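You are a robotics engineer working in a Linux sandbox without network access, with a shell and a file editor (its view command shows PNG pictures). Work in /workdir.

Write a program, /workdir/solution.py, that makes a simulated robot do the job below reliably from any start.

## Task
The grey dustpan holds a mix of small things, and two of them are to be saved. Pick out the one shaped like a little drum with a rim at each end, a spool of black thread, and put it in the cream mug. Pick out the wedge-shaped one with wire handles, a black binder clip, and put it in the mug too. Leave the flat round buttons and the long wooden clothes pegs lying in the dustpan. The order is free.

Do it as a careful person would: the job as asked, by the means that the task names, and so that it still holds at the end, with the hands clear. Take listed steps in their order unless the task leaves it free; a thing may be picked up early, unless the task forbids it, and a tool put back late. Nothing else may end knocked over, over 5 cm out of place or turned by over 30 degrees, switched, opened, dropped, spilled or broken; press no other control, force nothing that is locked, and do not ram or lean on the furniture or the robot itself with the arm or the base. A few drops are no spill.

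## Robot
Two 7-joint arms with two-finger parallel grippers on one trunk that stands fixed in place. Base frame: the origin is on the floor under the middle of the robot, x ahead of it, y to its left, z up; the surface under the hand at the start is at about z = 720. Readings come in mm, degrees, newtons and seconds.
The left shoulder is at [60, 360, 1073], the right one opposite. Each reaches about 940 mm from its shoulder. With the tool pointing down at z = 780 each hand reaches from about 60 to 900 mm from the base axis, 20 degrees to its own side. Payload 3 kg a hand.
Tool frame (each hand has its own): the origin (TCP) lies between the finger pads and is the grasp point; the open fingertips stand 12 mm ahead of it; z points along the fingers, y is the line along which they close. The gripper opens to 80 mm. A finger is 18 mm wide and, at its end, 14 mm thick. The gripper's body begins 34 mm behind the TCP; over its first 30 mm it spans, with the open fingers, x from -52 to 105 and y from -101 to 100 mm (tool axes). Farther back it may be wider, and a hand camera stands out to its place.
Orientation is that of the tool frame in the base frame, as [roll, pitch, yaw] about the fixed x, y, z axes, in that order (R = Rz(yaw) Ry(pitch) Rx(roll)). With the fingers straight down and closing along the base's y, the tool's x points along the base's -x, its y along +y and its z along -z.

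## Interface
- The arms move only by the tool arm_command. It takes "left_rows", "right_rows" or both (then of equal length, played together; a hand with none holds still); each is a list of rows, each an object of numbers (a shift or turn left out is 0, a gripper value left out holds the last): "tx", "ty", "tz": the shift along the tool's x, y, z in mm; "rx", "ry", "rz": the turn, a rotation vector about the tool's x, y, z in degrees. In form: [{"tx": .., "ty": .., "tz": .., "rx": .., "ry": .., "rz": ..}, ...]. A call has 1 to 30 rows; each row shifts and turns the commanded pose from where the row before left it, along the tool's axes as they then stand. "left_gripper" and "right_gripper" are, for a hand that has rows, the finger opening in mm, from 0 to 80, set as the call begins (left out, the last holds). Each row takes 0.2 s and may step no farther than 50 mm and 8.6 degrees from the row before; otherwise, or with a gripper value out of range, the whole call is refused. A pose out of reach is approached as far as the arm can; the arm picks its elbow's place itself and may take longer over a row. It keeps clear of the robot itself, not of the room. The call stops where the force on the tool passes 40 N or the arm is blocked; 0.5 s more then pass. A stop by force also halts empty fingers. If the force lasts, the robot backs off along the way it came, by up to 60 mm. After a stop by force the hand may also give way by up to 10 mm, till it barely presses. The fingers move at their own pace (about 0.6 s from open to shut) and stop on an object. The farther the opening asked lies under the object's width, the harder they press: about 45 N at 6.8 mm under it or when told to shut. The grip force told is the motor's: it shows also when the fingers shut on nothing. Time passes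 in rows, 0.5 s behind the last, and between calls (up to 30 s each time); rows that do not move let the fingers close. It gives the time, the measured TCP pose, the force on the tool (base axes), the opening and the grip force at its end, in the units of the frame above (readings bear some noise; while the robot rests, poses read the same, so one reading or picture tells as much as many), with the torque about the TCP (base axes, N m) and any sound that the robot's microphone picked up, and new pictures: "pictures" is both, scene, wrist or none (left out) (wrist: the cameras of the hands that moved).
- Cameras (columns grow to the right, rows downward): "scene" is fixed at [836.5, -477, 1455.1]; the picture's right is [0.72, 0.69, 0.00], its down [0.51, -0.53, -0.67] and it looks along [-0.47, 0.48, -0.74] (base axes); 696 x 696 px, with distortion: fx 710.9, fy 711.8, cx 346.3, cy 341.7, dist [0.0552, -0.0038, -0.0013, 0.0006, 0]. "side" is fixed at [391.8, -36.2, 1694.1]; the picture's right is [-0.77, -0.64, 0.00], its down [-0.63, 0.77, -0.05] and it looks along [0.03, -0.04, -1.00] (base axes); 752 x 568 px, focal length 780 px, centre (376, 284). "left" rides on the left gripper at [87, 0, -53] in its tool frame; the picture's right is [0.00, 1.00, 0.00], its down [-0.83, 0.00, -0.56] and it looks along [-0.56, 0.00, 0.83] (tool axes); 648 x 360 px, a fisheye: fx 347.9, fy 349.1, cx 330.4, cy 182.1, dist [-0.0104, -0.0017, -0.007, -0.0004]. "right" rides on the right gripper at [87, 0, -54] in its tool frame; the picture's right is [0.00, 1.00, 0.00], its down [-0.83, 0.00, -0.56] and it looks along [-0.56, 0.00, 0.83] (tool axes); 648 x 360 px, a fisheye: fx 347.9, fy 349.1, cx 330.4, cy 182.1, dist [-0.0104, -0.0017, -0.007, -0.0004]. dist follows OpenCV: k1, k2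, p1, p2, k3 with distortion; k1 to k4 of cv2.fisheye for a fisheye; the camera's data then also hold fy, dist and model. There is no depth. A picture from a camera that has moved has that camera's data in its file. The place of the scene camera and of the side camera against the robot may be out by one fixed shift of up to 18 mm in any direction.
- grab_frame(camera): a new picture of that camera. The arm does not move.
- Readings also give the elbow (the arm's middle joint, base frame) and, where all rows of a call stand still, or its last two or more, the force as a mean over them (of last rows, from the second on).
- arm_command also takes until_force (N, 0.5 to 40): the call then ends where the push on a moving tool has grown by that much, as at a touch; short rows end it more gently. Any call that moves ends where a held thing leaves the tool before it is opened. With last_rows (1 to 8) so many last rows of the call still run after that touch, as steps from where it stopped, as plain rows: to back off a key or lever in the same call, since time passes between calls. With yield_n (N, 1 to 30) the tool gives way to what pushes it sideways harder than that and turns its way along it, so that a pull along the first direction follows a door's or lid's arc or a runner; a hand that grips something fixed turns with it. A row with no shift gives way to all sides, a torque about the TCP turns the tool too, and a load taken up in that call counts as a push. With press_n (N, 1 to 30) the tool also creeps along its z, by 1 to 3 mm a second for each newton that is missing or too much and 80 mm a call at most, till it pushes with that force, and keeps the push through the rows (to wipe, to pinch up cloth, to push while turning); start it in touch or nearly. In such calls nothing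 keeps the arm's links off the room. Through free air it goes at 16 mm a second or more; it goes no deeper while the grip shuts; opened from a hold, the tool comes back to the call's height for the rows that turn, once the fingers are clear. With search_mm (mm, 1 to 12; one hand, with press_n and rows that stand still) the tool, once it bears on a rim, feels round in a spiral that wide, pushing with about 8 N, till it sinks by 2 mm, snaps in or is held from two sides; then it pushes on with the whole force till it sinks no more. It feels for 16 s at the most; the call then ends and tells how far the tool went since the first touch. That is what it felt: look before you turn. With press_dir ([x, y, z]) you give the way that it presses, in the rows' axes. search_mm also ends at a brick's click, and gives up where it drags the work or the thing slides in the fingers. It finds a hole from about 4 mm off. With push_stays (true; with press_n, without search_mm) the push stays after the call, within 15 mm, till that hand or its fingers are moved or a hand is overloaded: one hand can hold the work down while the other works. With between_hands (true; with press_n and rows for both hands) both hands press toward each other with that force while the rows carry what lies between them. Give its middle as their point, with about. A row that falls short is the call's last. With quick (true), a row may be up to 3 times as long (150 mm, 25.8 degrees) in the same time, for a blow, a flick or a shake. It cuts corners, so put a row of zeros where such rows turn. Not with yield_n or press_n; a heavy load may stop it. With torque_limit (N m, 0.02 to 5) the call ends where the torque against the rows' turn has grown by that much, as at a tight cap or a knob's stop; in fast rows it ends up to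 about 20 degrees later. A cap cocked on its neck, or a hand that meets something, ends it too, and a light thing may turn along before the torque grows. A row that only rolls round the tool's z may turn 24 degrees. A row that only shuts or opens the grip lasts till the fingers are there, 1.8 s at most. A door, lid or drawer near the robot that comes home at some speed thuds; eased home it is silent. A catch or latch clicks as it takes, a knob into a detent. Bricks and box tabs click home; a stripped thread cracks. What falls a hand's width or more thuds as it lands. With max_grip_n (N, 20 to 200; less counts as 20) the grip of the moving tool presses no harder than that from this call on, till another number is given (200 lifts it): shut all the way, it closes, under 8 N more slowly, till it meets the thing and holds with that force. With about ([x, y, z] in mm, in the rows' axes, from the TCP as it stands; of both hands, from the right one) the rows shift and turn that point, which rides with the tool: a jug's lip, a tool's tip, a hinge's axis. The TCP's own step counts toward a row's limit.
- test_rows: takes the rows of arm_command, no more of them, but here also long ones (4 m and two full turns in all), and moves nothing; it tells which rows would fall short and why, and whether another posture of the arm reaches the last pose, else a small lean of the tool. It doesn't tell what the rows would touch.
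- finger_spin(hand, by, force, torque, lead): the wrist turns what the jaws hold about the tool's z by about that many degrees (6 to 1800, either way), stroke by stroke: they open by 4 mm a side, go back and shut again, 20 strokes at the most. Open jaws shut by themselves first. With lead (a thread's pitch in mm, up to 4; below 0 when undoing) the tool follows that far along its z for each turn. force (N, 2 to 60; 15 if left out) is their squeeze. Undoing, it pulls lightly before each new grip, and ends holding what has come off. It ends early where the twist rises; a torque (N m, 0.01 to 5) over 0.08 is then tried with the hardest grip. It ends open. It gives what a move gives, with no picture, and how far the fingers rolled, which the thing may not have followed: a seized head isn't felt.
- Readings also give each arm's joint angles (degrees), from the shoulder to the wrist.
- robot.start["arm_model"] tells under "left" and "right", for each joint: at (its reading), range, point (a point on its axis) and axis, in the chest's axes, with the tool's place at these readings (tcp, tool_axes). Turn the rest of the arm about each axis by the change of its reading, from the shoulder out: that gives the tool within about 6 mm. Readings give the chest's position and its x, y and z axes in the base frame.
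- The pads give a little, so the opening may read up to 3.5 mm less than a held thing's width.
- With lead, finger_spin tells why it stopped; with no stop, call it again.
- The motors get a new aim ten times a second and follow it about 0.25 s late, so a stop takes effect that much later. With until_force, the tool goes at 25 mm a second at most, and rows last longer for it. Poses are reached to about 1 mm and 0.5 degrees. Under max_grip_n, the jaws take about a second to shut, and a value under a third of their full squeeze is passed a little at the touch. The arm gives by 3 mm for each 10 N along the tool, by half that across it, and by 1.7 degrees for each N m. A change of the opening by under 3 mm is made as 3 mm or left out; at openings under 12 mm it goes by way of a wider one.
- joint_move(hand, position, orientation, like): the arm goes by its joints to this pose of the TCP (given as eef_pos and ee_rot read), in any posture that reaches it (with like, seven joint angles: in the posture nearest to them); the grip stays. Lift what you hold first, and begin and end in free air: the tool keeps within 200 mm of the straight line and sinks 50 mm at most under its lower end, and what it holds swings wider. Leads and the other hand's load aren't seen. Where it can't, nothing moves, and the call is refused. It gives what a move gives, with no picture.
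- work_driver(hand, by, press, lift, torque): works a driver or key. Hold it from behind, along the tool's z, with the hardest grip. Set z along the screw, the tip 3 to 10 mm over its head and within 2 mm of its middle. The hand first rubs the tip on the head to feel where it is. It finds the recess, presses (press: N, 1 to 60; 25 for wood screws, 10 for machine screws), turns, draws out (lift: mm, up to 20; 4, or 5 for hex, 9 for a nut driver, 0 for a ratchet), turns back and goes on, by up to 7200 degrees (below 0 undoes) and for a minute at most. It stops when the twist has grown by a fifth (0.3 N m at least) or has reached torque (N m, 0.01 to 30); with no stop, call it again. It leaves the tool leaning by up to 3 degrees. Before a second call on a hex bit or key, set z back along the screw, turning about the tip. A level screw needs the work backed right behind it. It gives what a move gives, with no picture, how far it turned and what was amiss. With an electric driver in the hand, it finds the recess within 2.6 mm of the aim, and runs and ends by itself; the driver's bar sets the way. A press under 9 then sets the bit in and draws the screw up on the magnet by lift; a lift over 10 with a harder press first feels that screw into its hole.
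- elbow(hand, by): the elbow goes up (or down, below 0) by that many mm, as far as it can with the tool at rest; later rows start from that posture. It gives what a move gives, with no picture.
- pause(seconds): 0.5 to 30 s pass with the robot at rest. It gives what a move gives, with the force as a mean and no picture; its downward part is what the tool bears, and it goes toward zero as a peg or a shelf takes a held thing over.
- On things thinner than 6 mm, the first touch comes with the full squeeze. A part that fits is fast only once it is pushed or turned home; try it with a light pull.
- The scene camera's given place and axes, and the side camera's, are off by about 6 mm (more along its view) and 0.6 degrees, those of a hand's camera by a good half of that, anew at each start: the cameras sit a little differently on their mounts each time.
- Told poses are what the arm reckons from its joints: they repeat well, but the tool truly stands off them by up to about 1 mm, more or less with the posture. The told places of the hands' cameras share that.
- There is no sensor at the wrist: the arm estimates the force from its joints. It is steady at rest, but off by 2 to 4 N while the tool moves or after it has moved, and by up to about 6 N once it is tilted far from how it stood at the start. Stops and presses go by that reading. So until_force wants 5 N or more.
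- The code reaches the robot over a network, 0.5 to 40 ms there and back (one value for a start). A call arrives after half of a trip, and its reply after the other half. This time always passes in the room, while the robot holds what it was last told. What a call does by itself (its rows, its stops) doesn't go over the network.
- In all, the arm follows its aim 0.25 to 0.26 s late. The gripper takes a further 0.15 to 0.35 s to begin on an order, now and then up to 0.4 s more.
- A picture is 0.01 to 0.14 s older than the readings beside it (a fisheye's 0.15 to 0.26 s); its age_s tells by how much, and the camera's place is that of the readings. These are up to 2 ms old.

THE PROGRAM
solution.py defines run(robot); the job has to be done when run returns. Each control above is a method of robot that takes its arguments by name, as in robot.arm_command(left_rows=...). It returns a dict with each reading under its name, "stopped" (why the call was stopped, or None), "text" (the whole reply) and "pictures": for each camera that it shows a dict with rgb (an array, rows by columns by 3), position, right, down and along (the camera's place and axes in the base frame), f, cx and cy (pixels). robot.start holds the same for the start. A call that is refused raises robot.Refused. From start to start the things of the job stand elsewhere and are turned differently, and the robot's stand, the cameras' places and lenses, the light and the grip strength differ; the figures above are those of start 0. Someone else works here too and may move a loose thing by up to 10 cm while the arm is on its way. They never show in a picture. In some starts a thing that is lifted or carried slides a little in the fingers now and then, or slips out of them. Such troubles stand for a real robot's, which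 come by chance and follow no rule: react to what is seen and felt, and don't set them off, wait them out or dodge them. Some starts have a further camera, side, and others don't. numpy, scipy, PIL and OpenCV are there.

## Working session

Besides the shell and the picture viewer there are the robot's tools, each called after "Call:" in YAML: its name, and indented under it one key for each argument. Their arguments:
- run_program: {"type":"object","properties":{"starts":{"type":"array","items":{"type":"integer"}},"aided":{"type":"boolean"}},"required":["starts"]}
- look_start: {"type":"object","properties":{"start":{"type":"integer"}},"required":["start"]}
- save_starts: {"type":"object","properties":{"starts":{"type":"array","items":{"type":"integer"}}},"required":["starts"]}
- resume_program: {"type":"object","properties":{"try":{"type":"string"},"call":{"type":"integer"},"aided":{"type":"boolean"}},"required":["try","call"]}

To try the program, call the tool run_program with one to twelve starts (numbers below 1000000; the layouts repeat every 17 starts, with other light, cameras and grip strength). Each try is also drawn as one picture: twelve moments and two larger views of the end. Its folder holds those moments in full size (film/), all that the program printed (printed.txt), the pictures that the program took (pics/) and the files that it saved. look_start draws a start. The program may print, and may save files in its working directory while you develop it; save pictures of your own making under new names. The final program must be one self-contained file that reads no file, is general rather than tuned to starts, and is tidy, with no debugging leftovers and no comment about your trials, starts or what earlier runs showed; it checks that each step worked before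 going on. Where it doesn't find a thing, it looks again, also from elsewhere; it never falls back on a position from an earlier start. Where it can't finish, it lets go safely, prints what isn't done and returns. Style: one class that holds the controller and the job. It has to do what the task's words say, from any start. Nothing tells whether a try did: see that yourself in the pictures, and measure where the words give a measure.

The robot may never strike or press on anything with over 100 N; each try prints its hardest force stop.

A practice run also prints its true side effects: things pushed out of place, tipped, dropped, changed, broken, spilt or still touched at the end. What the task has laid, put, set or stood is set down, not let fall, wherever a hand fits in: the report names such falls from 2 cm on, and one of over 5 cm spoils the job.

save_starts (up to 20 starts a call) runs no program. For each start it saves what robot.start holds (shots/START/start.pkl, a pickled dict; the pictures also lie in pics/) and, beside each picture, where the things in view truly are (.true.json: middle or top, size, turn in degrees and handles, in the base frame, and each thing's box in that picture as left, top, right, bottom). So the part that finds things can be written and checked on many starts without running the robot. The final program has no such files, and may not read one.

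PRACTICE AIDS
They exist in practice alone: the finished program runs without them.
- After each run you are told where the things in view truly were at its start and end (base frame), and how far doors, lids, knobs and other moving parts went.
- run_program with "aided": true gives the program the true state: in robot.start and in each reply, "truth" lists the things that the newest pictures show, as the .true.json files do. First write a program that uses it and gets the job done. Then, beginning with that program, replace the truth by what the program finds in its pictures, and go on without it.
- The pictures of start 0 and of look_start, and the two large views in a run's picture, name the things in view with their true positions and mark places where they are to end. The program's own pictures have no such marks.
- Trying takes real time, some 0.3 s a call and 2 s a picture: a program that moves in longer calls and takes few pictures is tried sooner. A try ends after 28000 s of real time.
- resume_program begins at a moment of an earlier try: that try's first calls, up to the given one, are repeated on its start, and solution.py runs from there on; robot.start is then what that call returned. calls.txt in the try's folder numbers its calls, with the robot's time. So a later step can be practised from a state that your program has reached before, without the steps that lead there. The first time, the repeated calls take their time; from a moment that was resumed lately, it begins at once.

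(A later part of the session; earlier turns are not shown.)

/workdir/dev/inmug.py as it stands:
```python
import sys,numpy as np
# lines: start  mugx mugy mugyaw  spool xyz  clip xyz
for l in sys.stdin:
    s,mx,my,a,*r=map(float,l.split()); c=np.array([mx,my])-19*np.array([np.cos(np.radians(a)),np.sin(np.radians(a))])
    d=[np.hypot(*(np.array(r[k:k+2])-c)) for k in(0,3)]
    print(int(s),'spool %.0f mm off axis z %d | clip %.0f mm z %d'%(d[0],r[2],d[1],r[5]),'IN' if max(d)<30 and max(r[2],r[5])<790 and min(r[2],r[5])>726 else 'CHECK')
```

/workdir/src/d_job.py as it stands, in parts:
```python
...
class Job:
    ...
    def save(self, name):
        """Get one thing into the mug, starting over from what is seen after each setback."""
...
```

```bash
cd /workdir; cp solution.py dev/final_v2.py; python3 dev/inmug.py <<'E'
5100 542 -269 -12 508 -271 754 520 -268 735
5101 613 -165 -150 640 -154 747 624 -156 735
5102 542 -226 65 522 -232 754 535 -243 735
5103 690 -229 -143 694 -221 754 707 -217 735
5104 750 -96 87 758 -110 750 749 -112 735
5105 554 -230 141 559 -236 743 570 -242 735
5106 599 -213 5 578 -224 750 582 -216 735
5107 606 -232 -60 607 -225 741 596 -214 735
5108 612 -240 -1 583 -248 741 595 -238 735
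5109 652 -279 35 626 -300 754 641 -288 735
5110 628 -225 144 649 -230 750 646 -236 735
5111 629 -104 -99 621 -82 741 632 -86 735
E
ls runs/023_start5100 runs/023_start5100/pics; cat runs/023_start5100/printed.txt; cut -c1-170 runs/023_start5100/calls.txt | sed -n 1,125p
```

```text
5100 spool 17 mm off axis z 754 | clip 5 mm z 735 IN
5101 spool 11 mm off axis z 747 | clip 5 mm z 735 IN
5102 spool 16 mm off axis z 754 | clip 1 mm z 735 IN
5103 spool 12 mm off axis z 754 | clip 2 mm z 735 IN
5104 spool 10 mm off axis z 750 | clip 3 mm z 735 IN
5105 spool 11 mm off axis z 743 | clip 1 mm z 735 IN
5106 spool 10 mm off axis z 750 | clip 2 mm z 735 IN
5107 spool 14 mm off axis z 741 | clip 2 mm z 735 IN
5108 spool 13 mm off axis z 741 | clip 3 mm z 735 IN
5109 spool 15 mm off axis z 754 | clip 5 mm z 735 IN
5110 spool 8 mm off axis z 750 | clip 3 mm z 735 IN
5111 spool 11 mm off axis z 741 | clip 1 mm z 735 IN
runs/023_start5100:
calls.txt
film
film.png
pics
printed.txt
solution.py

runs/023_start5100/pics:
000_left.json
000_left.png
000_right.json
000_right.png
000_scene.json
000_scene.png
000_side.json
000_side.png
003_left.json
003_left.png
006_left.json
006_left.png
010_right.json
010_right.png
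013_right.json
013_right.png
016_right.json
016_right.png
018_right.json
018_right.png
021_right.json
021_right.png
025_right.json
025_right.png
030_left.json
030_left.png
033_left.json
033_left.png
036_left.json
036_left.png
038_left.json
038_left.png
041_left.json
041_left.png
045_left.json
045_left.png
052_left.json
052_left.png
054_left.json
054_left.png
057_left.json
057_left.png
059_left.json
059_left.png
061_left.json
061_left.png
065_left.json
065_left.png
071_left.json
071_left.png
074_left.json
074_left.png
077_left.json
077_left.png
079_left.json
079_left.png
081_left.json
081_left.png
085_left.json
085_left.png
093_left.json
093_left.png
096_left.json
096_left.png
100_right.json
100_right.png
102_right.json
102_right.png
104_right.json
104_right.png
108_right.json
108_right.png
114_right.json
114_right.png
116_right.json
116_right.png
120_right.json
120_right.png
122_right.json
122_right.png
125_right.json
125_right.png
127_right.json
127_right.png
130_right.json
130_right.png
136_right.json
136_right.png
138_right.json
138_right.png
142_right.json
142_right.png
Trying again: the binder clip seems to have moved.
Trying again: the fingers met something beside the binder clip.
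Trying again: the fingers met something beside the binder clip.
The spool and the binder clip are in the mug.
1 2.6 s arm_command
2 4.7 s arm_command
3 4.7 s grab_frame
4 8.4 s arm_command
5 8.4 s grab_frame
6 29.4 s arm_command
7 32.3 s arm_command
8 32.3 s grab_frame
9 36.0 s arm_command
10 36.0 s grab_frame
11 42.7 s arm_command
12 42.7 s grab_frame
13 46.0 s arm_command
14 46.0 s grab_frame
15 49.4 s arm_command
16 49.4 s grab_frame
17 53.3 s arm_command
18 58.6 s arm_command
19 58.6 s grab_frame
20 61.0 s arm_command
21 65.5 s arm_command
22 68.4 s arm_command
23 68.5 s grab_frame
24 72.0 s arm_command
25 72.0 s grab_frame
26 87.7 s arm_command
27 87.7 s grab_frame
28 91.0 s arm_command
29 91.0 s grab_frame
30 94.4 s arm_command
31 94.4 s grab_frame
32 101.3 s arm_command
33 106.6 s arm_command
34 106.6 s grab_frame
35 109.1 s arm_command
36 110.4 s arm_command
37 112.9 s arm_command
38 117.4 s arm_command
39 117.4 s grab_frame
40 121.0 s arm_command
41 121.0 s grab_frame
42 137.5 s arm_command
43 137.5 s grab_frame
44 140.8 s arm_command
45 140.8 s grab_frame
46 144.1 s arm_command
47 144.1 s grab_frame
48 151.7 s arm_command
49 157.0 s arm_command
50 157.0 s grab_frame
51 159.7 s arm_command
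52 161.0 s arm_command
53 163.5 s arm_command
54 168.0 s arm_command
55 168.0 s grab_frame
56 171.6 s arm_command
57 171.6 s grab_frame
58 188.2 s arm_command
59 188.2 s grab_frame
60 191.3 s arm_command
61 191.3 s grab_frame
62 194.7 s arm_command
63 194.7 s grab_frame
64 204.3 s arm_command
65 209.0 s arm_command
66 209.0 s grab_frame
67 212.3 s arm_command
68 214.4 s arm_command
69 216.5 s arm_command
70 219.1 s arm_command
71 220.4 s arm_command
72 224.9 s arm_command
73 224.9 s grab_frame
74 228.4 s arm_command
75 228.4 s grab_frame
76 246.7 s arm_command
77 251.0 s arm_command
78 251.0 s grab_frame
79 254.2 s arm_command
80 254.2 s grab_frame
81 257.5 s arm_command
82 257.5 s grab_frame
83 261.9 s arm_command
84 267.2 s arm_command
85 267.2 s grab_frame
86 270.2 s arm_command
87 272.7 s arm_command
88 275.4 s arm_command
89 279.5 s arm_command
90 279.6 s grab_frame
91 283.0 s arm_command
92 283.0 s grab_frame
93 285.2 s arm_command
94 286.9 s arm_command
95 289.0 s arm_command
96 289.0 s grab_frame
97 293.9 s arm_command
98 293.9 s grab_frame
99 297.2 s arm_command
100 297.2 s grab_frame
101 300.5 s arm_command
102 300.6 s grab_frame
103 304.2 s arm_command
104 308.8 s arm_command
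105 308.8 s grab_frame
106 311.9 s arm_command
107 314.8 s arm_command
108 317.3 s arm_command
109 320.6 s arm_command
110 320.6 s grab_frame
111 324.9 s arm_command
112 324.9 s grab_frame
113 327.3 s arm_command
114 329.2 s arm_command
115 331.3 s arm_command
116 331.3 s grab_frame
117 334.2 s arm_command
```

View /workdir/runs/023_start5100/film.png

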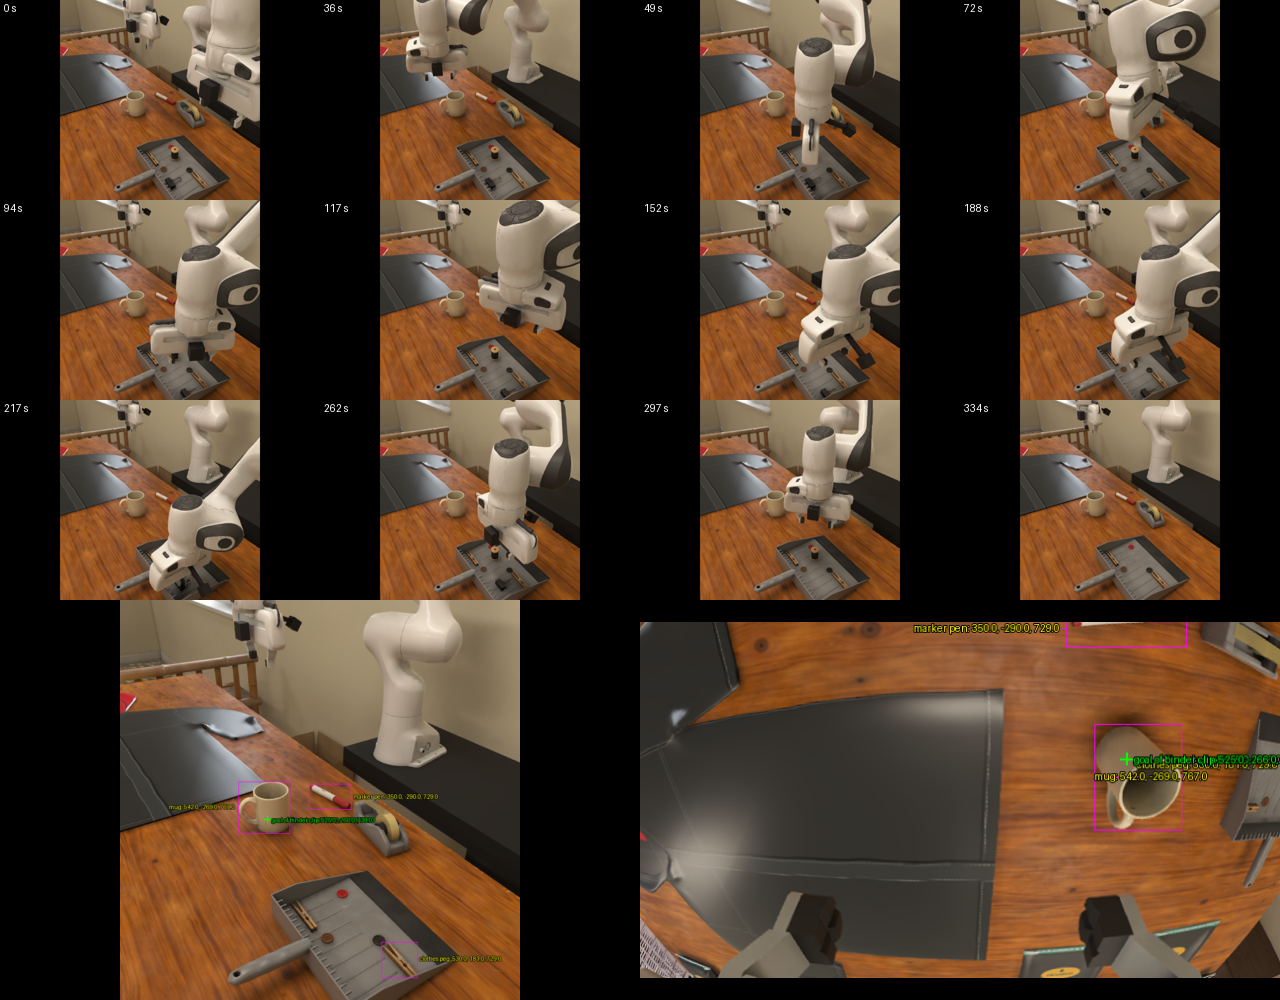

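```bash
cd /workdir; python3 - <<'P'
from PIL import Image
fs=['036','038','041','045','061','065','081','085']
W=Image.new('RGB',(1296,1440))
for i,f in enumerate(fs):
    W.paste(Image.open(f'runs/023_start5100/pics/{f}_left.png'),(648*(i%2),360*(i//2)))
W.save('/tmp/m5100.png')
P
```

```text
(no output)
```

View /tmp/m5100.png

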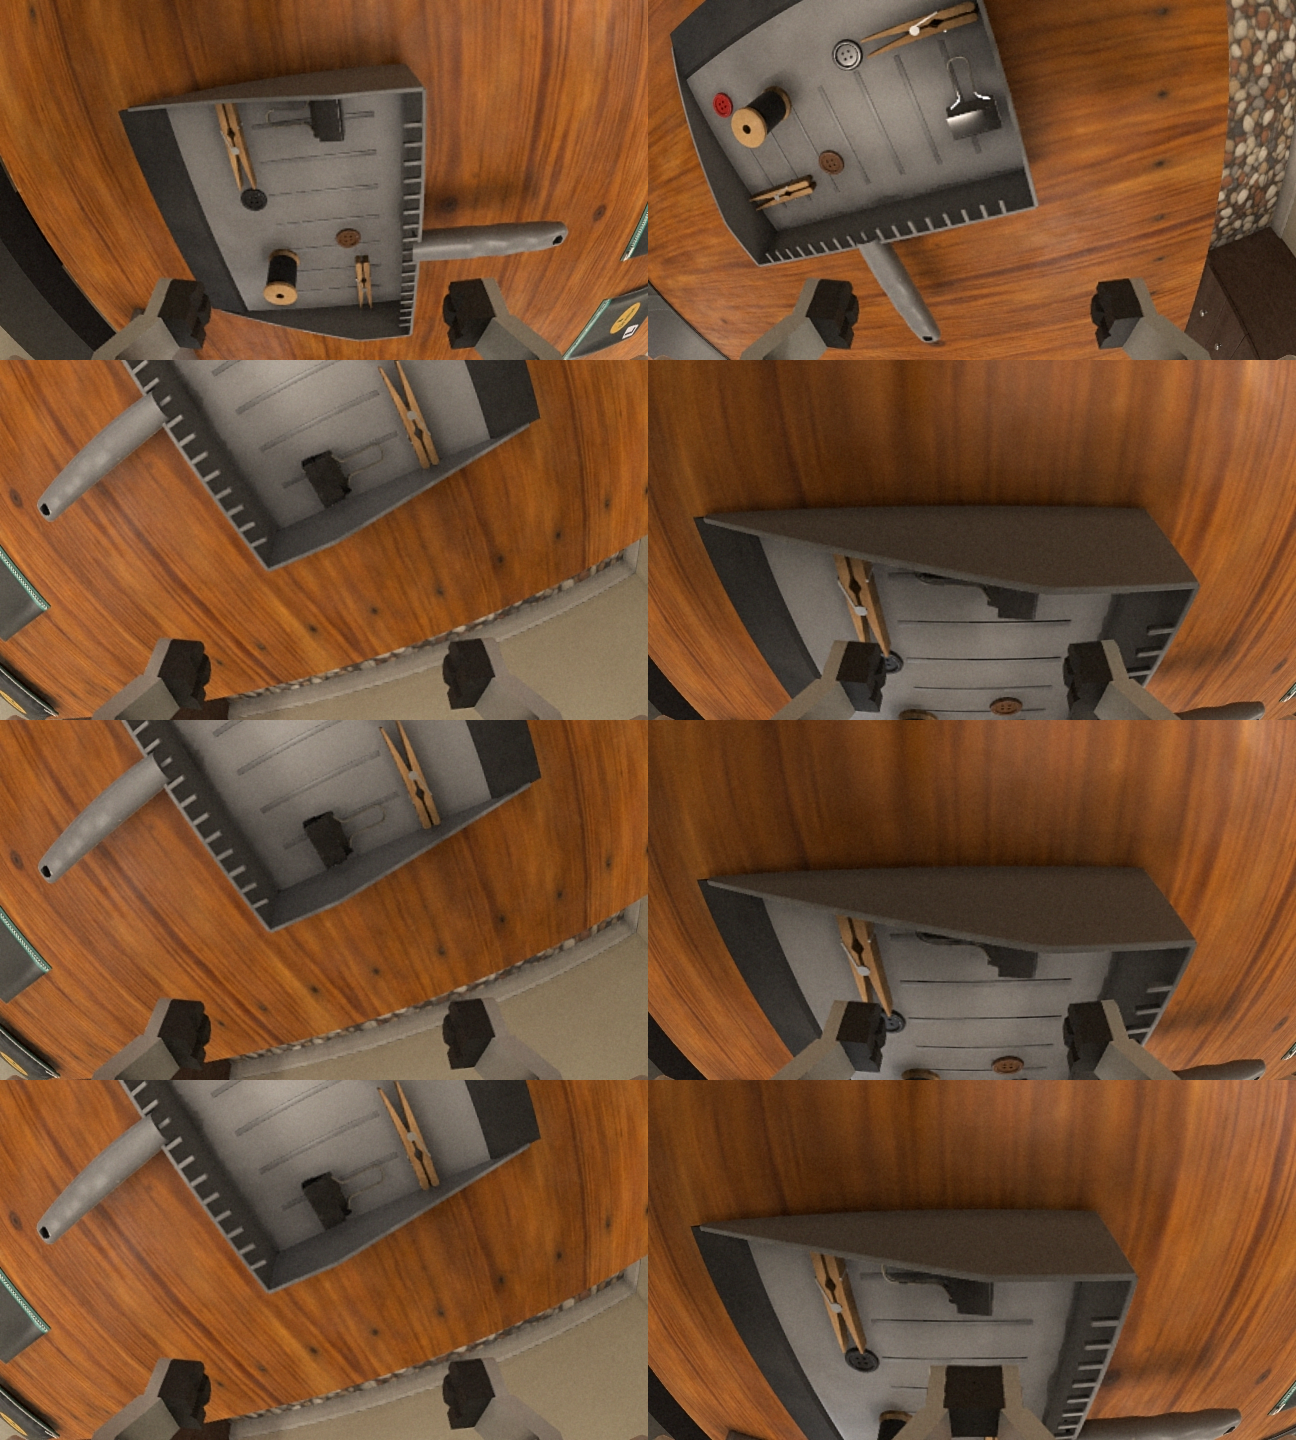

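Call:
run_program:
  starts: [5112,5113,5114,5115,5116,61001,61002,61003,61004,61005,61006,61007]

```text
start 5112: the program ran to its end; ended at 210 s after 76 calls; force stops 0; side effects: none; picture: runs/024_start5112/film.png
truly, at the start (base frame, mm): thread spool middle [590.0, 10.0, 745.0], turned 90.0 degrees; mug middle [679.0, -244.0, 767.0], turned 53.0 degrees; binder clip middle [650.0, 90.0, 732.0], turned 90.0 degrees; clothes peg middle [580.0, 131.0, 729.0], turned 90.0 degrees; button middle [580.0, 80.0, 726.0], turned 90.0 degrees; dustpan middle [658.0, 50.0, 752.0], turned -180.0 degrees; button middle [650.0, 30.0, 725.0], turned 90.0 degrees; marker pen middle [400.0, -340.0, 729.0], turned 102.0 degrees; clothes peg middle [660.0, -30.0, 728.0], turned 90.0 degrees; button middle [570.0, -40.0, 726.0], turned 90.0 degrees; tape dispenser middle [390.0, -150.0, 756.0], turned 82.0 degrees
truly, at the end (base frame, mm): thread spool middle [660.0, -265.0, 741.0], turned 24.0 degrees; mug middle [679.0, -244.0, 767.0], turned 53.0 degrees; binder clip middle [671.0, -259.0, 735.0], turned 97.0 degrees; marker pen middle [400.0, -340.0, 729.0], turned 102.0 degrees; tape dispenser middle [390.0, -150.0, 756.0], turned 82.0 degrees
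truly, parts that move: M pouch zip pull turns from 0 (shut) to 175 (open) degrees: -0 at the start, -0 to -0 on the way, -0 at the end; M pouch zip slider slides from 191 (shut) to 0 (open) mm: 0 at the start, 0 to 0 on the way, 0 at the end; L pouch zip slider slides from 191 (shut) to 0 (open) mm: 0 at the start, 0 to 0 on the way, 0 at the end; L pouch zip pull turns from 0 (shut) to 175 (open) degrees: -0 at the start, -0 to -0 on the way, -0 at the end
Trying again: the binder clip seems to have moved.
Trying again: the mug has moved.
The spool and the binder clip are in the mug.

start 5113: the program ran to its end; ended at 191 s after 67 calls; force stops 0; side effects: none; picture: runs/024_start5113/film.png
truly, at the start (base frame, mm): thread spool middle [590.0, 110.0, 745.0], turned 90.0 degrees; mug middle [738.0, -144.0, 767.0], turned -58.0 degrees; binder clip middle [650.0, 190.0, 732.0], turned 90.0 degrees; clothes peg middle [580.0, 231.0, 729.0], turned 90.0 degrees; button middle [580.0, 180.0, 726.0], turned 90.0 degrees; dustpan middle [658.0, 150.0, 752.0], turned -180.0 degrees; button middle [650.0, 130.0, 725.0], turned 90.0 degrees; button middle [570.0, 60.0, 726.0], turned 90.0 degrees; clothes peg middle [660.0, 70.0, 728.0], turned 90.0 degrees; tape dispenser middle [390.0, -50.0, 756.0], turned 82.0 degrees
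truly, at the end (base frame, mm): thread spool middle [729.0, -146.0, 754.0], turned 63.0 degrees; mug middle [737.0, -144.0, 767.0], turned -58.0 degrees; binder clip middle [732.0, -132.0, 735.0], turned 156.0 degrees; marker pen middle [400.0, -240.0, 729.0], turned 102.0 degrees; clothes peg middle [580.0, 231.0, 729.0], turned 90.0 degrees
truly, parts that move: M pouch zip pull turns from 0 (shut) to 175 (open) degrees: -0 at the start, -0 to -0 on the way, -0 at the end; M pouch zip slider slides from 191 (shut) to 0 (open) mm: 0 at the start, 0 to 0 on the way, 0 at the end; L pouch zip pull turns from 0 (shut) to 175 (open) degrees: -0 at the start, -0 to -0 on the way, -0 at the end; L pouch zip slider slides from 191 (shut) to 0 (open) mm: 0 at the start, 0 to 0 on the way, 0 at the end
Trying again: the binder clip seems to have moved.
The spool and the binder clip are in the mug.

start 5114: the program ran to its end; ended at 184 s after 69 calls; force stops 0; side effects: none; picture: runs/024_start5114/film.png
truly, at the start (base frame, mm): thread spool middle [590.0, 110.0, 745.0], turned 90.0 degrees; mug middle [605.0, -155.0, 767.0], turned 102.0 degrees; binder clip middle [650.0, 190.0, 732.0], turned 90.0 degrees; clothes peg middle [580.0, 231.0, 729.0], turned 90.0 degrees; button middle [580.0, 180.0, 726.0], turned 90.0 degrees; marker pen middle [400.0, -240.0, 729.0], turned 102.0 degrees; dustpan middle [658.0, 150.0, 752.0], turned -180.0 degrees; tape dispenser middle [390.0, -50.0, 756.0], turned 82.0 degrees; button middle [570.0, 60.0, 726.0], turned 90.0 degrees; button middle [650.0, 130.0, 725.0], turned 90.0 degrees; clothes peg middle [660.0, 70.0, 728.0], turned 90.0 degrees
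truly, at the end (base frame, mm): thread spool middle [600.0, -157.0, 754.0], turned 16.0 degrees; mug middle [605.0, -155.0, 767.0], turned 102.0 degrees; binder clip middle [603.0, -174.0, 735.0], turned 50.0 degrees; marker pen middle [400.0, -240.0, 729.0], turned 102.0 degrees; clothes peg middle [580.0, 231.0, 729.0], turned 90.0 degrees
truly, parts that move: M pouch zip pull turns from 0 (shut) to 175 (open) degrees: -0 at the start, -0 to -0 on the way, -0 at the end; M pouch zip slider slides from 191 (shut) to 0 (open) mm: 0 at the start, 0 to 0 on the way, 0 at the end; L pouch zip pull turns from 0 (shut) to 175 (open) degrees: -0 at the start, -0 to -0 on the way, -0 at the end; L pouch zip slider slides from 191 (shut) to 0 (open) mm: 0 at the start, 0 to 0 on the way, 0 at the end
Trying again: the spool seems to have moved.
The spool and the binder clip are in the mug.

start 5115: the program ran to its end; ended at 187 s after 67 calls; force stops 0; side effects: none; picture: runs/024_start5115/film.png
truly, at the start (base frame, mm): thread spool middle [590.0, 10.0, 745.0], turned 90.0 degrees; mug middle [738.0, -180.0, 767.0], turned 30.0 degrees; binder clip middle [650.0, 90.0, 732.0], turned 90.0 degrees; clothes peg middle [580.0, 131.0, 729.0], turned 90.0 degrees; marker pen middle [400.0, -340.0, 729.0], turned 102.0 degrees; button middle [580.0, 80.0, 726.0], turned 90.0 degrees; dustpan middle [658.0, 50.0, 752.0], turned -180.0 degrees; tape dispenser middle [390.0, -150.0, 756.0], turned 82.0 degrees; button middle [570.0, -40.0, 726.0], turned 90.0 degrees; button middle [650.0, 30.0, 725.0], turned 90.0 degrees; clothes peg middle [660.0, -30.0, 728.0], turned 90.0 degrees
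truly, at the end (base frame, mm): thread spool middle [703.0, -184.0, 756.0], turned 91.0 degrees; mug middle [738.0, -180.0, 767.0], turned 29.0 degrees; binder clip middle [717.0, -192.0, 735.0], turned 108.0 degrees; marker pen middle [400.0, -340.0, 729.0], turned 102.0 degrees; tape dispenser middle [390.0, -150.0, 756.0], turned 82.0 degrees
truly, parts that move: M pouch zip pull turns from 0 (shut) to 175 (open) degrees: -0 at the start, -0 to -0 on the way, -0 at the end; M pouch zip slider slides from 191 (shut) to 0 (open) mm: 0 at the start, 0 to 0 on the way, 0 at the end; L pouch zip pull turns from 0 (shut) to 175 (open) degrees: -0 at the start, -0 to -0 on the way, -0 at the end; L pouch zip slider slides from 191 (shut) to 0 (open) mm: 0 at the start, 0 to 0 on the way, 0 at the end
Trying again: the binder clip seems to have moved.
The spool and the binder clip are in the mug.

start 5116: the program ran to its end; ended at 218 s after 80 calls; force stops 0; side effects: none; picture: runs/024_start5116/film.png
truly, at the start (base frame, mm): thread spool middle [590.0, 110.0, 745.0], turned 90.0 degrees; mug middle [638.0, -209.0, 767.0], turned -170.0 degrees; binder clip middle [650.0, 190.0, 732.0], turned 90.0 degrees; clothes peg middle [580.0, 231.0, 729.0], turned 90.0 degrees; button middle [580.0, 180.0, 726.0], turned 90.0 degrees; marker pen middle [400.0, -240.0, 729.0], turned 102.0 degrees; dustpan middle [658.0, 150.0, 752.0], turned -180.0 degrees; tape dispenser middle [390.0, -50.0, 756.0], turned 82.0 degrees; button middle [650.0, 130.0, 725.0], turned 90.0 degrees; button middle [570.0, 60.0, 726.0], turned 90.0 degrees; clothes peg middle [660.0, 70.0, 728.0], turned 90.0 degrees
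truly, at the end (base frame, mm): thread spool middle [648.0, -210.0, 742.0], turned -6.0 degrees; mug middle [638.0, -209.0, 767.0], turned -170.0 degrees; binder clip middle [654.0, -212.0, 735.0], turned 88.0 degrees; marker pen middle [400.0, -240.0, 729.0], turned 102.0 degrees; clothes peg middle [580.0, 231.0, 729.0], turned 90.0 degrees
truly, parts that move: M pouch zip pull turns from 0 (shut) to 175 (open) degrees: -0 at the start, -0 to -0 on the way, -0 at the end; M pouch zip slider slides from 191 (shut) to 0 (open) mm: 0 at the start, 0 to 0 on the way, 0 at the end; L pouch zip pull turns from 0 (shut) to 175 (open) degrees: -0 at the start, -0 to -0 on the way, -0 at the end; L pouch zip slider slides from 191 (shut) to 0 (open) mm: 0 at the start, 0 to 0 on the way, 0 at the end
Trying again: the binder clip slipped out of the fingers.
Trying again: the mug has moved.
The spool and the binder clip are in the mug.

start 61001: the program ran to its end; ended at 141 s after 53 calls; force stops 0; side effects: none; picture: runs/024_start61001/film.png
truly, at the start (base frame, mm): thread spool middle [590.0, 60.0, 745.0], turned 90.0 degrees; mug middle [554.0, -229.0, 767.0], turned 141.0 degrees; binder clip middle [650.0, 140.0, 732.0], turned 90.0 degrees; clothes peg middle [580.0, 181.0, 729.0], turned 90.0 degrees; button middle [580.0, 130.0, 726.0], turned 90.0 degrees; dustpan middle [658.0, 100.0, 752.0], turned -180.0 degrees; button middle [650.0, 80.0, 725.0], turned 90.0 degrees; clothes peg middle [660.0, 20.0, 728.0], turned 90.0 degrees; marker pen middle [400.0, -290.0, 729.0], turned 102.0 degrees; button middle [570.0, 10.0, 726.0], turned 90.0 degrees
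truly, at the end (base frame, mm): thread spool middle [562.0, -233.0, 748.0], turned 12.0 degrees; mug middle [554.0, -229.0, 767.0], turned 141.0 degrees; binder clip middle [565.0, -243.0, 735.0], turned 30.0 degrees; marker pen middle [400.0, -290.0, 729.0], turned 102.0 degrees
truly, parts that move: M pouch zip pull turns from 0 (shut) to 175 (open) degrees: -0 at the start, -0 to -0 on the way, -0 at the end; M pouch zip slider slides from 191 (shut) to 0 (open) mm: 0 at the start, 0 to 0 on the way, 0 at the end
The spool and the binder clip are in the mug.

start 61002: the program ran to its end; ended at 130 s after 51 calls; force stops 0; side effects: none; picture: runs/024_start61002/film.png
truly, at the start (base frame, mm): thread spool middle [540.0, 60.0, 745.0], turned 90.0 degrees; mug middle [600.0, -212.0, 767.0], turned 5.0 degrees; binder clip middle [600.0, 140.0, 732.0], turned 90.0 degrees; clothes peg middle [530.0, 181.0, 729.0], turned 90.0 degrees; button middle [530.0, 130.0, 726.0], turned 90.0 degrees; dustpan middle [608.0, 100.0, 752.0], turned -180.0 degrees; button middle [600.0, 80.0, 725.0], turned 90.0 degrees; clothes peg middle [610.0, 20.0, 728.0], turned 90.0 degrees; button middle [520.0, 10.0, 726.0], turned 90.0 degrees
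truly, at the end (base frame, mm): thread spool middle [574.0, -230.0, 754.0], turned 19.0 degrees; mug middle [600.0, -212.0, 767.0], turned 5.0 degrees; binder clip middle [583.0, -216.0, 735.0], turned 128.0 degrees; marker pen middle [350.0, -290.0, 729.0], turned 102.0 degrees; clothes peg middle [530.0, 181.0, 729.0], turned 90.0 degrees
truly, parts that move: M pouch zip pull turns from 0 (shut) to 175 (open) degrees: -0 at the start, -0 to -0 on the way, -0 at the end; M pouch zip slider slides from 191 (shut) to 0 (open) mm: 0 at the start, 0 to 0 on the way, 0 at the end; L pouch zip pull turns from 0 (shut) to 175 (open) degrees: -0 at the start, -0 to -0 on the way, -0 at the end; L pouch zip slider slides from 191 (shut) to 0 (open) mm: 0 at the start, 0 to 0 on the way, 0 at the end
The spool and the binder clip are in the mug.

start 61003: the program ran to its end; ended at 143 s after 53 calls; force stops 0; side effects: none; picture: runs/024_start61003/film.png
truly, at the start (base frame, mm): thread spool middle [590.0, 110.0, 745.0], turned 90.0 degrees; mug middle [606.0, -232.0, 767.0], turned -60.0 degrees; binder clip middle [650.0, 190.0, 732.0], turned 90.0 degrees; clothes peg middle [580.0, 231.0, 729.0], turned 90.0 degrees; button middle [580.0, 180.0, 726.0], turned 90.0 degrees; dustpan middle [658.0, 150.0, 752.0], turned 180.0 degrees; button middle [650.0, 130.0, 725.0], turned 90.0 degrees; tape dispenser middle [390.0, -50.0, 756.0], turned 82.0 degrees; button middle [570.0, 60.0, 726.0], turned 90.0 degrees; marker pen middle [400.0, -240.0, 729.0], turned 102.0 degrees; clothes peg middle [660.0, 70.0, 728.0], turned 90.0 degrees
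truly, at the end (base frame, mm): thread spool middle [584.0, -204.0, 754.0], turned 56.0 degrees; mug middle [606.0, -231.0, 767.0], turned -60.0 degrees; binder clip middle [597.0, -216.0, 735.0], turned 45.0 degrees; marker pen middle [400.0, -240.0, 729.0], turned 102.0 degrees; clothes peg middle [580.0, 231.0, 729.0], turned 90.0 degrees
truly, parts that move: M pouch zip pull turns from 0 (shut) to 175 (open) degrees: -0 at the start, -0 to -0 on the way, -0 at the end; M pouch zip slider slides from 191 (shut) to 0 (open) mm: 0 at the start, 0 to 0 on the way, 0 at the end; L pouch zip pull turns from 0 (shut) to 175 (open) degrees: -0 at the start, -0 to -0 on the way, -0 at the end; L pouch zip slider slides from 191 (shut) to 0 (open) mm: 0 at the start, 0 to 0 on the way, 0 at the end
The spool and the binder clip are in the mug.

start 61004: the program ran to its end; ended at 132 s after 51 calls; force stops 0; side effects: none; picture: runs/024_start61004/film.png
truly, at the start (base frame, mm): thread spool middle [540.0, 60.0, 745.0], turned 90.0 degrees; mug middle [612.0, -240.0, 767.0], turned -1.0 degrees; binder clip middle [600.0, 140.0, 732.0], turned 90.0 degrees; clothes peg middle [530.0, 181.0, 729.0], turned 90.0 degrees; button middle [530.0, 130.0, 726.0], turned 90.0 degrees; dustpan middle [608.0, 100.0, 752.0], turned -180.0 degrees; button middle [600.0, 80.0, 725.0], turned 90.0 degrees; clothes peg middle [610.0, 20.0, 728.0], turned 90.0 degrees; button middle [520.0, 10.0, 726.0], turned 90.0 degrees
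truly, at the end (base frame, mm): thread spool middle [585.0, -235.0, 742.0], turned -180.0 degrees; mug middle [612.0, -240.0, 767.0], turned -1.0 degrees; binder clip middle [593.0, -232.0, 735.0], turned 77.0 degrees; marker pen middle [350.0, -290.0, 729.0], turned 102.0 degrees; clothes peg middle [530.0, 181.0, 729.0], turned 90.0 degrees
truly, parts that move: M pouch zip pull turns from 0 (shut) to 175 (open) degrees: -0 at the start, -0 to -0 on the way, -0 at the end; M pouch zip slider slides from 191 (shut) to 0 (open) mm: 0 at the start, 0 to 0 on the way, 0 at the end; L pouch zip pull turns from 0 (shut) to 175 (open) degrees: -0 at the start, -0 to -0 on the way, -0 at the end; L pouch zip slider slides from 191 (shut) to 0 (open) mm: 0 at the start, 0 to 0 on the way, 0 at the end
The spool and the binder clip are in the mug.

start 61005: the program ran to its end; ended at 132 s after 51 calls; force stops 0; side effects: none; picture: runs/024_start61005/film.png
truly, at the start (base frame, mm): thread spool middle [590.0, 60.0, 745.0], turned 90.0 degrees; mug middle [653.0, -278.0, 767.0], turned 35.0 degrees; binder clip middle [650.0, 140.0, 732.0], turned 90.0 degrees; clothes peg middle [580.0, 181.0, 729.0], turned 90.0 degrees; marker pen middle [400.0, -290.0, 729.0], turned 102.0 degrees; button middle [580.0, 130.0, 726.0], turned 90.0 degrees; dustpan middle [658.0, 100.0, 752.0], turned -180.0 degrees; button middle [650.0, 80.0, 725.0], turned 90.0 degrees; tape dispenser middle [390.0, -100.0, 756.0], turned 82.0 degrees; clothes peg middle [660.0, 20.0, 728.0], turned 90.0 degrees; button middle [570.0, 10.0, 726.0], turned 90.0 degrees
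truly, at the end (base frame, mm): thread spool middle [629.0, -283.0, 741.0], turned -17.0 degrees; mug middle [653.0, -279.0, 767.0], turned 35.0 degrees; binder clip middle [640.0, -287.0, 735.0], turned 94.0 degrees; marker pen middle [400.0, -290.0, 729.0], turned 102.0 degrees
truly, parts that move: M pouch zip pull turns from 0 (shut) to 175 (open) degrees: -0 at the start, -0 to -0 on the way, -0 at the end; M pouch zip slider slides from 191 (shut) to 0 (open) mm: 0 at the start, 0 to 0 on the way, 0 at the end; L pouch zip pull turns from 0 (shut) to 175 (open) degrees: -0 at the start, -0 to -0 on the way, -0 at the end; L pouch zip slider slides from 191 (shut) to 0 (open) mm: 0 at the start, 0 to 0 on the way, 0 at the end
The spool and the binder clip are in the mug.

start 61006: the program ran to its end; ended at 221 s after 80 calls; force stops 0; side effects: none; picture: runs/024_start61006/film.png
truly, at the start (base frame, mm): thread spool middle [590.0, 110.0, 745.0], turned 90.0 degrees; mug middle [628.0, -225.0, 767.0], turned 144.0 degrees; binder clip middle [650.0, 190.0, 732.0], turned 90.0 degrees; clothes peg middle [580.0, 231.0, 729.0], turned 90.0 degrees; button middle [580.0, 180.0, 726.0], turned 90.0 degrees; marker pen middle [400.0, -240.0, 729.0], turned 102.0 degrees; dustpan middle [658.0, 150.0, 752.0], turned -180.0 degrees; button middle [570.0, 60.0, 726.0], turned 90.0 degrees; button middle [650.0, 130.0, 725.0], turned 90.0 degrees; tape dispenser middle [390.0, -50.0, 756.0], turned 82.0 degrees; clothes peg middle [660.0, 70.0, 728.0], turned 90.0 degrees
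truly, at the end (base frame, mm): thread spool middle [655.0, -234.0, 741.0], turned -174.0 degrees; mug middle [628.0, -225.0, 767.0], turned 144.0 degrees; binder clip middle [643.0, -240.0, 735.0], turned -82.0 degrees; marker pen middle [400.0, -240.0, 729.0], turned 102.0 degrees; clothes peg middle [580.0, 231.0, 729.0], turned 90.0 degrees
truly, parts that move: M pouch zip pull turns from 0 (shut) to 175 (open) degrees: -0 at the start, -0 to -0 on the way, -0 at the end; M pouch zip slider slides from 191 (shut) to 0 (open) mm: 0 at the start, 0 to 0 on the way, 0 at the end; L pouch zip slider slides from 191 (shut) to 0 (open) mm: 0 at the start, 0 to 0 on the way, 0 at the end
The spool and the binder clip are in the mug.

start 61007: the program ran to its end; ended at 213 s after 78 calls; force stops 0; side effects: none; picture: runs/024_start61007/film.png
truly, at the start (base frame, mm): thread spool middle [590.0, 60.0, 745.0], turned 90.0 degrees; mug middle [629.0, -105.0, 767.0], turned -99.0 degrees; binder clip middle [650.0, 140.0, 732.0], turned 90.0 degrees; tape dispenser middle [390.0, -100.0, 756.0], turned 82.0 degrees; button middle [570.0, 10.0, 726.0], turned 90.0 degrees; clothes peg middle [580.0, 181.0, 729.0], turned 90.0 degrees; marker pen middle [400.0, -290.0, 729.0], turned 102.0 degrees; clothes peg middle [660.0, 20.0, 728.0], turned 90.0 degrees; button middle [580.0, 130.0, 726.0], turned 90.0 degrees; dustpan middle [658.0, 100.0, 752.0], turned 180.0 degrees
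truly, at the end (base frame, mm): thread spool middle [634.0, -70.0, 753.0], turned 117.0 degrees; mug middle [629.0, -104.0, 767.0], turned -99.0 degrees; binder clip middle [634.0, -89.0, 735.0], turned 44.0 degrees; marker pen middle [400.0, -290.0, 729.0], turned 102.0 degrees
truly, parts that move: M pouch zip pull turns from 0 (shut) to 175 (open) degrees: -0 at the start, -0 to -0 on the way, -0 at the end; M pouch zip slider slides from 191 (shut) to 0 (open) mm: 0 at the start, 0 to 0 on the way, 0 at the end
Trying again: the spool seems to have moved.
Trying again: the mug has moved.
The spool and the binder clip are in the mug.
```

```bash
cd /workdir; python3 dev/inmug.py <<'E'
5112 679 -244 53 660 -265 741 671 -259 735
5113 737 -144 -58 729 -146 754 732 -132 735
5114 605 -155 102 600 -157 754 603 -174 735
5115 738 -180 29 703 -184 756 717 -192 735
5116 638 -209 -170 648 -210 742 654 -212 735
61001 554 -229 141 562 -233 748 565 -243 735
61002 600 -212 5 574 -230 754 583 -216 735
61003 606 -231 -60 584 -204 754 597 -216 735
61004 612 -240 -1 585 -235 742 593 -232 735
61005 653 -279 35 629 -283 741 640 -287 735
61006 628 -225 144 655 -234 741 643 -240 735
61007 629 -104 -99 634 -70 753 634 -89 735
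E
for s in 5112 5116 61007 61006; do echo $s; ls runs/024_start$s/pics | grep png | tr '\n' ' '; echo; done; cat dev/log_job.py; cat runs/024_start5112/pics/003_left.json
```

```text
5112 spool 10 mm off axis z 741 | clip 3 mm z 735 IN
5113 spool 18 mm off axis z 754 | clip 7 mm z 735 IN
5114 spool 19 mm off axis z 754 | clip 6 mm z 735 IN
5115 spool 19 mm off axis z 756 | clip 5 mm z 735 IN
5116 spool 10 mm off axis z 742 | clip 7 mm z 735 IN
61001 spool 10 mm off axis z 748 | clip 4 mm z 735 IN
61002 spool 18 mm off axis z 754 | clip 3 mm z 735 IN
61003 spool 16 mm off axis z 754 | clip 2 mm z 735 IN
61004 spool 9 mm off axis z 742 | clip 8 mm z 735 IN
61005 spool 11 mm off axis z 741 | clip 4 mm z 735 IN
61006 spool 12 mm off axis z 741 | clip 4 mm z 735 IN
61007 spool 15 mm off axis z 753 | clip 4 mm z 735 IN
5112
000_left.png 000_right.png 000_scene.png 000_side.png 003_left.png 006_left.png 010_right.png 013_right.png 016_right.png 018_right.png 021_right.png 025_right.png 030_left.png 033_left.png 037_right.png 040_right.png 042_right.png 046_right.png 053_right.png 055_right.png 059_right.png 061_right.png 064_right.png 066_right.png 071_right.png 073_right.png 076_right.png 078_right.png 082_right.png 088_right.png 090_right.png 094_right.png 
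5116
000_left.png 000_right.png 000_scene.png 000_side.png 003_left.png 006_left.png 010_right.png 013_right.png 017_left.png 020_left.png 022_left.png 027_left.png 036_left.png 039_left.png 043_right.png 046_right.png 048_right.png 052_right.png 059_right.png 061_right.png 065_right.png 067_right.png 070_right.png 072_right.png 077_right.png 079_right.png 081_right.png 084_right.png 087_right.png 093_right.png 096_right.png 100_right.png 
61007
000_left.png 000_right.png 000_scene.png 000_side.png 004_left.png 006_left.png 010_right.png 013_right.png 017_left.png 020_left.png 022_left.png 027_left.png 034_left.png 036_left.png 043_right.png 046_right.png 048_right.png 051_right.png 055_right.png 060_left.png 063_left.png 067_right.png 070_right.png 072_right.png 076_right.png 082_right.png 085_right.png 088_right.png 091_right.png 094_right.png 096_right.png 101_right.png 
61006
000_left.png 000_right.png 000_scene.png 000_side.png 003_left.png 006_left.png 010_right.png 013_right.png 017_left.png 020_left.png 022_left.png 027_left.png 034_left.png 036_left.png 049_left.png 051_left.png 055_right.png 058_right.png 060_right.png 064_right.png 071_right.png 073_right.png 078_right.png 080_right.png 082_right.png 085_right.png 088_right.png 094_right.png 097_right.png 101_right.png 


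# ================= dev only
import pickle, time
_log=[]; _txt=open('log.txt','w'); _job=[None]
def say(*a): _txt.write(' '.join(map(str,('%.1f'%_job[0].state['time'],*a)))+'\n'); _txt.flush()
def _fmt(t):
    if t is None: return 'None'
    k=[id(x) for x in SHAPES[t.shape.name]].index(id(t.shape))
    return '%s%d %s yaw %.0f score %.2f'%(t.shape.name,k,np.round(t.foot,1),t.yaw,t.score)
def _wrap(name,show):
    f=globals()[name]
    def g(*a,**k):
        t=time.process_time(); r=f(*a,**k); say(' ',name,show(a,r),'(%.1fs)'%(time.process_time()-t)); return r
    globals()[name]=g
_ns=lambda r: None if r is None else {k:(np.round(v,1).tolist() if not isinstance(v,str) else v) for k,v in vars(r).items() if k not in('points','offsets') and v is not None}
_wrap('identify',lambda a,r:'%s views %s half %d -> %s'%(a[1],[v.n for v in a[0]],a[3],_fmt(r)))
_wrap('mug_content',lambda a,r:'view %d %s'%(a[0].n,r))
_wrap('camera_mount',lambda a,r:r)
_wrap('choose_release',lambda a,r:_ns(r))
_wrap('choose_plan',lambda a,r:_ns(r))
_wrap('free_spot',lambda a,r:r)
_print=print; _notes=[]
def print(*a,**k): say('PRINT',*a); _notes.append(' '.join(map(str,a)).replace('Trying again: ',''))
class LogJob(Job):
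    def __init__(s,robot):
        super().__init__(robot); _job[0]=s
        grab=robot.grab_frame
        class R:
            def __getattr__(_,k): return getattr(robot,k)
            def grab_frame(_,camera):
                s.reply=grab(camera=camera); return s.reply
        s.robot=R()
    truth={}
    def pick(s,thing,views):
        name=thing.shape.name; t=s.truth.get('thread spool' if name==SPOOL else name)
        if t: say('TRUTH',name,t['centre'],'yaw',t['yaw'],'tilt',t.get('tilt'))
        return super().pick(thing,views)
    def look(s,hand):
        v=super().look(hand); v.n=len(_log)
        for t in s.reply.get('truth') or []: s.truth[t['name']]=t
        import inspect as I
        tag=[f.function for f in I.stack() if f.function!='look'][0]
        p=dict(s.reply['pictures'][hand]); p['rgb']=cv2.imencode('.png',p['rgb'])[1]
        st={k:x for k,x in s.state.items() if k not in('pictures','text','arm_model','truth')}
        st['load']=s.held.points if s.held else None; st['mount']=s.mounts.get(hand)
        st['things']={n:([id(x) for x in SHAPES[n]].index(id(t.shape)),t.foot,t.yaw) for n,t in s.things.items()}
        _log.append((tag,hand,p,st,s.reply.get('truth'))); return v
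    def move(s,hand,tcp,yaw=None,pitch=0.0,step=40.0,**o):
        r=super().move(hand,tcp,yaw,pitch,step,**o); q,Q=s.pose(hand)
        ang=0 if yaw is None else np.degrees(Rotation.from_matrix(Q.T@tool_down(yaw,pitch)).magnitude())
        e=np.linalg.norm(q-tcp)
        say(hand,'move',np.round(tcp,1),None if yaw is None else round(yaw),pitch,'err %.1f %.1f'%(e,ang),'gap',s.gap(hand),'F',s.state[hand+'_contact_force'],'' if r else 'STOP',('OFF' if r and (e>3 or ang>2) else ''))
        return r
    def recheck(s,v,t):
        r=super().recheck(v,t); say('  recheck view',v.n,_fmt(t),'->','KEPT' if r is t else _fmt(r),'' if r and r is not t else '%.2f'%refine(screened([v],t.shape.name,s.things),t,t.foot[2],.3).score); return r
    def search(s,*a):
        for t in super().search(*a): say('  guess',len(_log)-2,_fmt(t)); yield t
    def unwind(s,hand):
        a=s.state[hand+'_joint angles']; super().unwind(hand)
        if a!=s.state[hand+'_joint angles']: say('UNWIND',hand,np.round(a),np.round(s.state[hand+'_joint angles']),s.state['stopped'])
    def drag(s,g,t):
        say('DRAG',_ns(g)); return super().drag(g,t)
    def grasp(s,g,t):
        say('GRASP',_ns(g)); return super().grasp(g,t)
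    def command(s,hand,rows,opening=None,**o):
        try: r=super().command(hand,rows,opening,**o)
        except RuntimeError as e: say('SLIP',s.pose(hand)[0]); raise
        if not any(rows): say('grip',opening,s.gap(hand),s.state[hand+'_grip_force'])
        return r
    def run(s):
        try: super().run()
        finally:
            pickle.dump(_log,open('log.pkl','wb')); open('notes.txt','w').write('\n'.join(_notes)); _print('pictures %d cpu %.0f'%(len(_log),time.process_time()),len(_notes),_notes[-1:])
def run(robot): LogJob(robot).run()
{"position": [534.1, 93.3, 1040.2], "right": [-0.4127, 0.9109, 0.0005], "down": [0.8552, 0.3873, 0.3445], "along": [0.3137, 0.1426, -0.9388], "f": 347.9, "cx": 330.4, "cy": 182.1, "fy": 349.1, "dist": [-0.0104, -0.0017, -0.007, -0.0004], "model": "fisheye", "age_s": 0.236}
```

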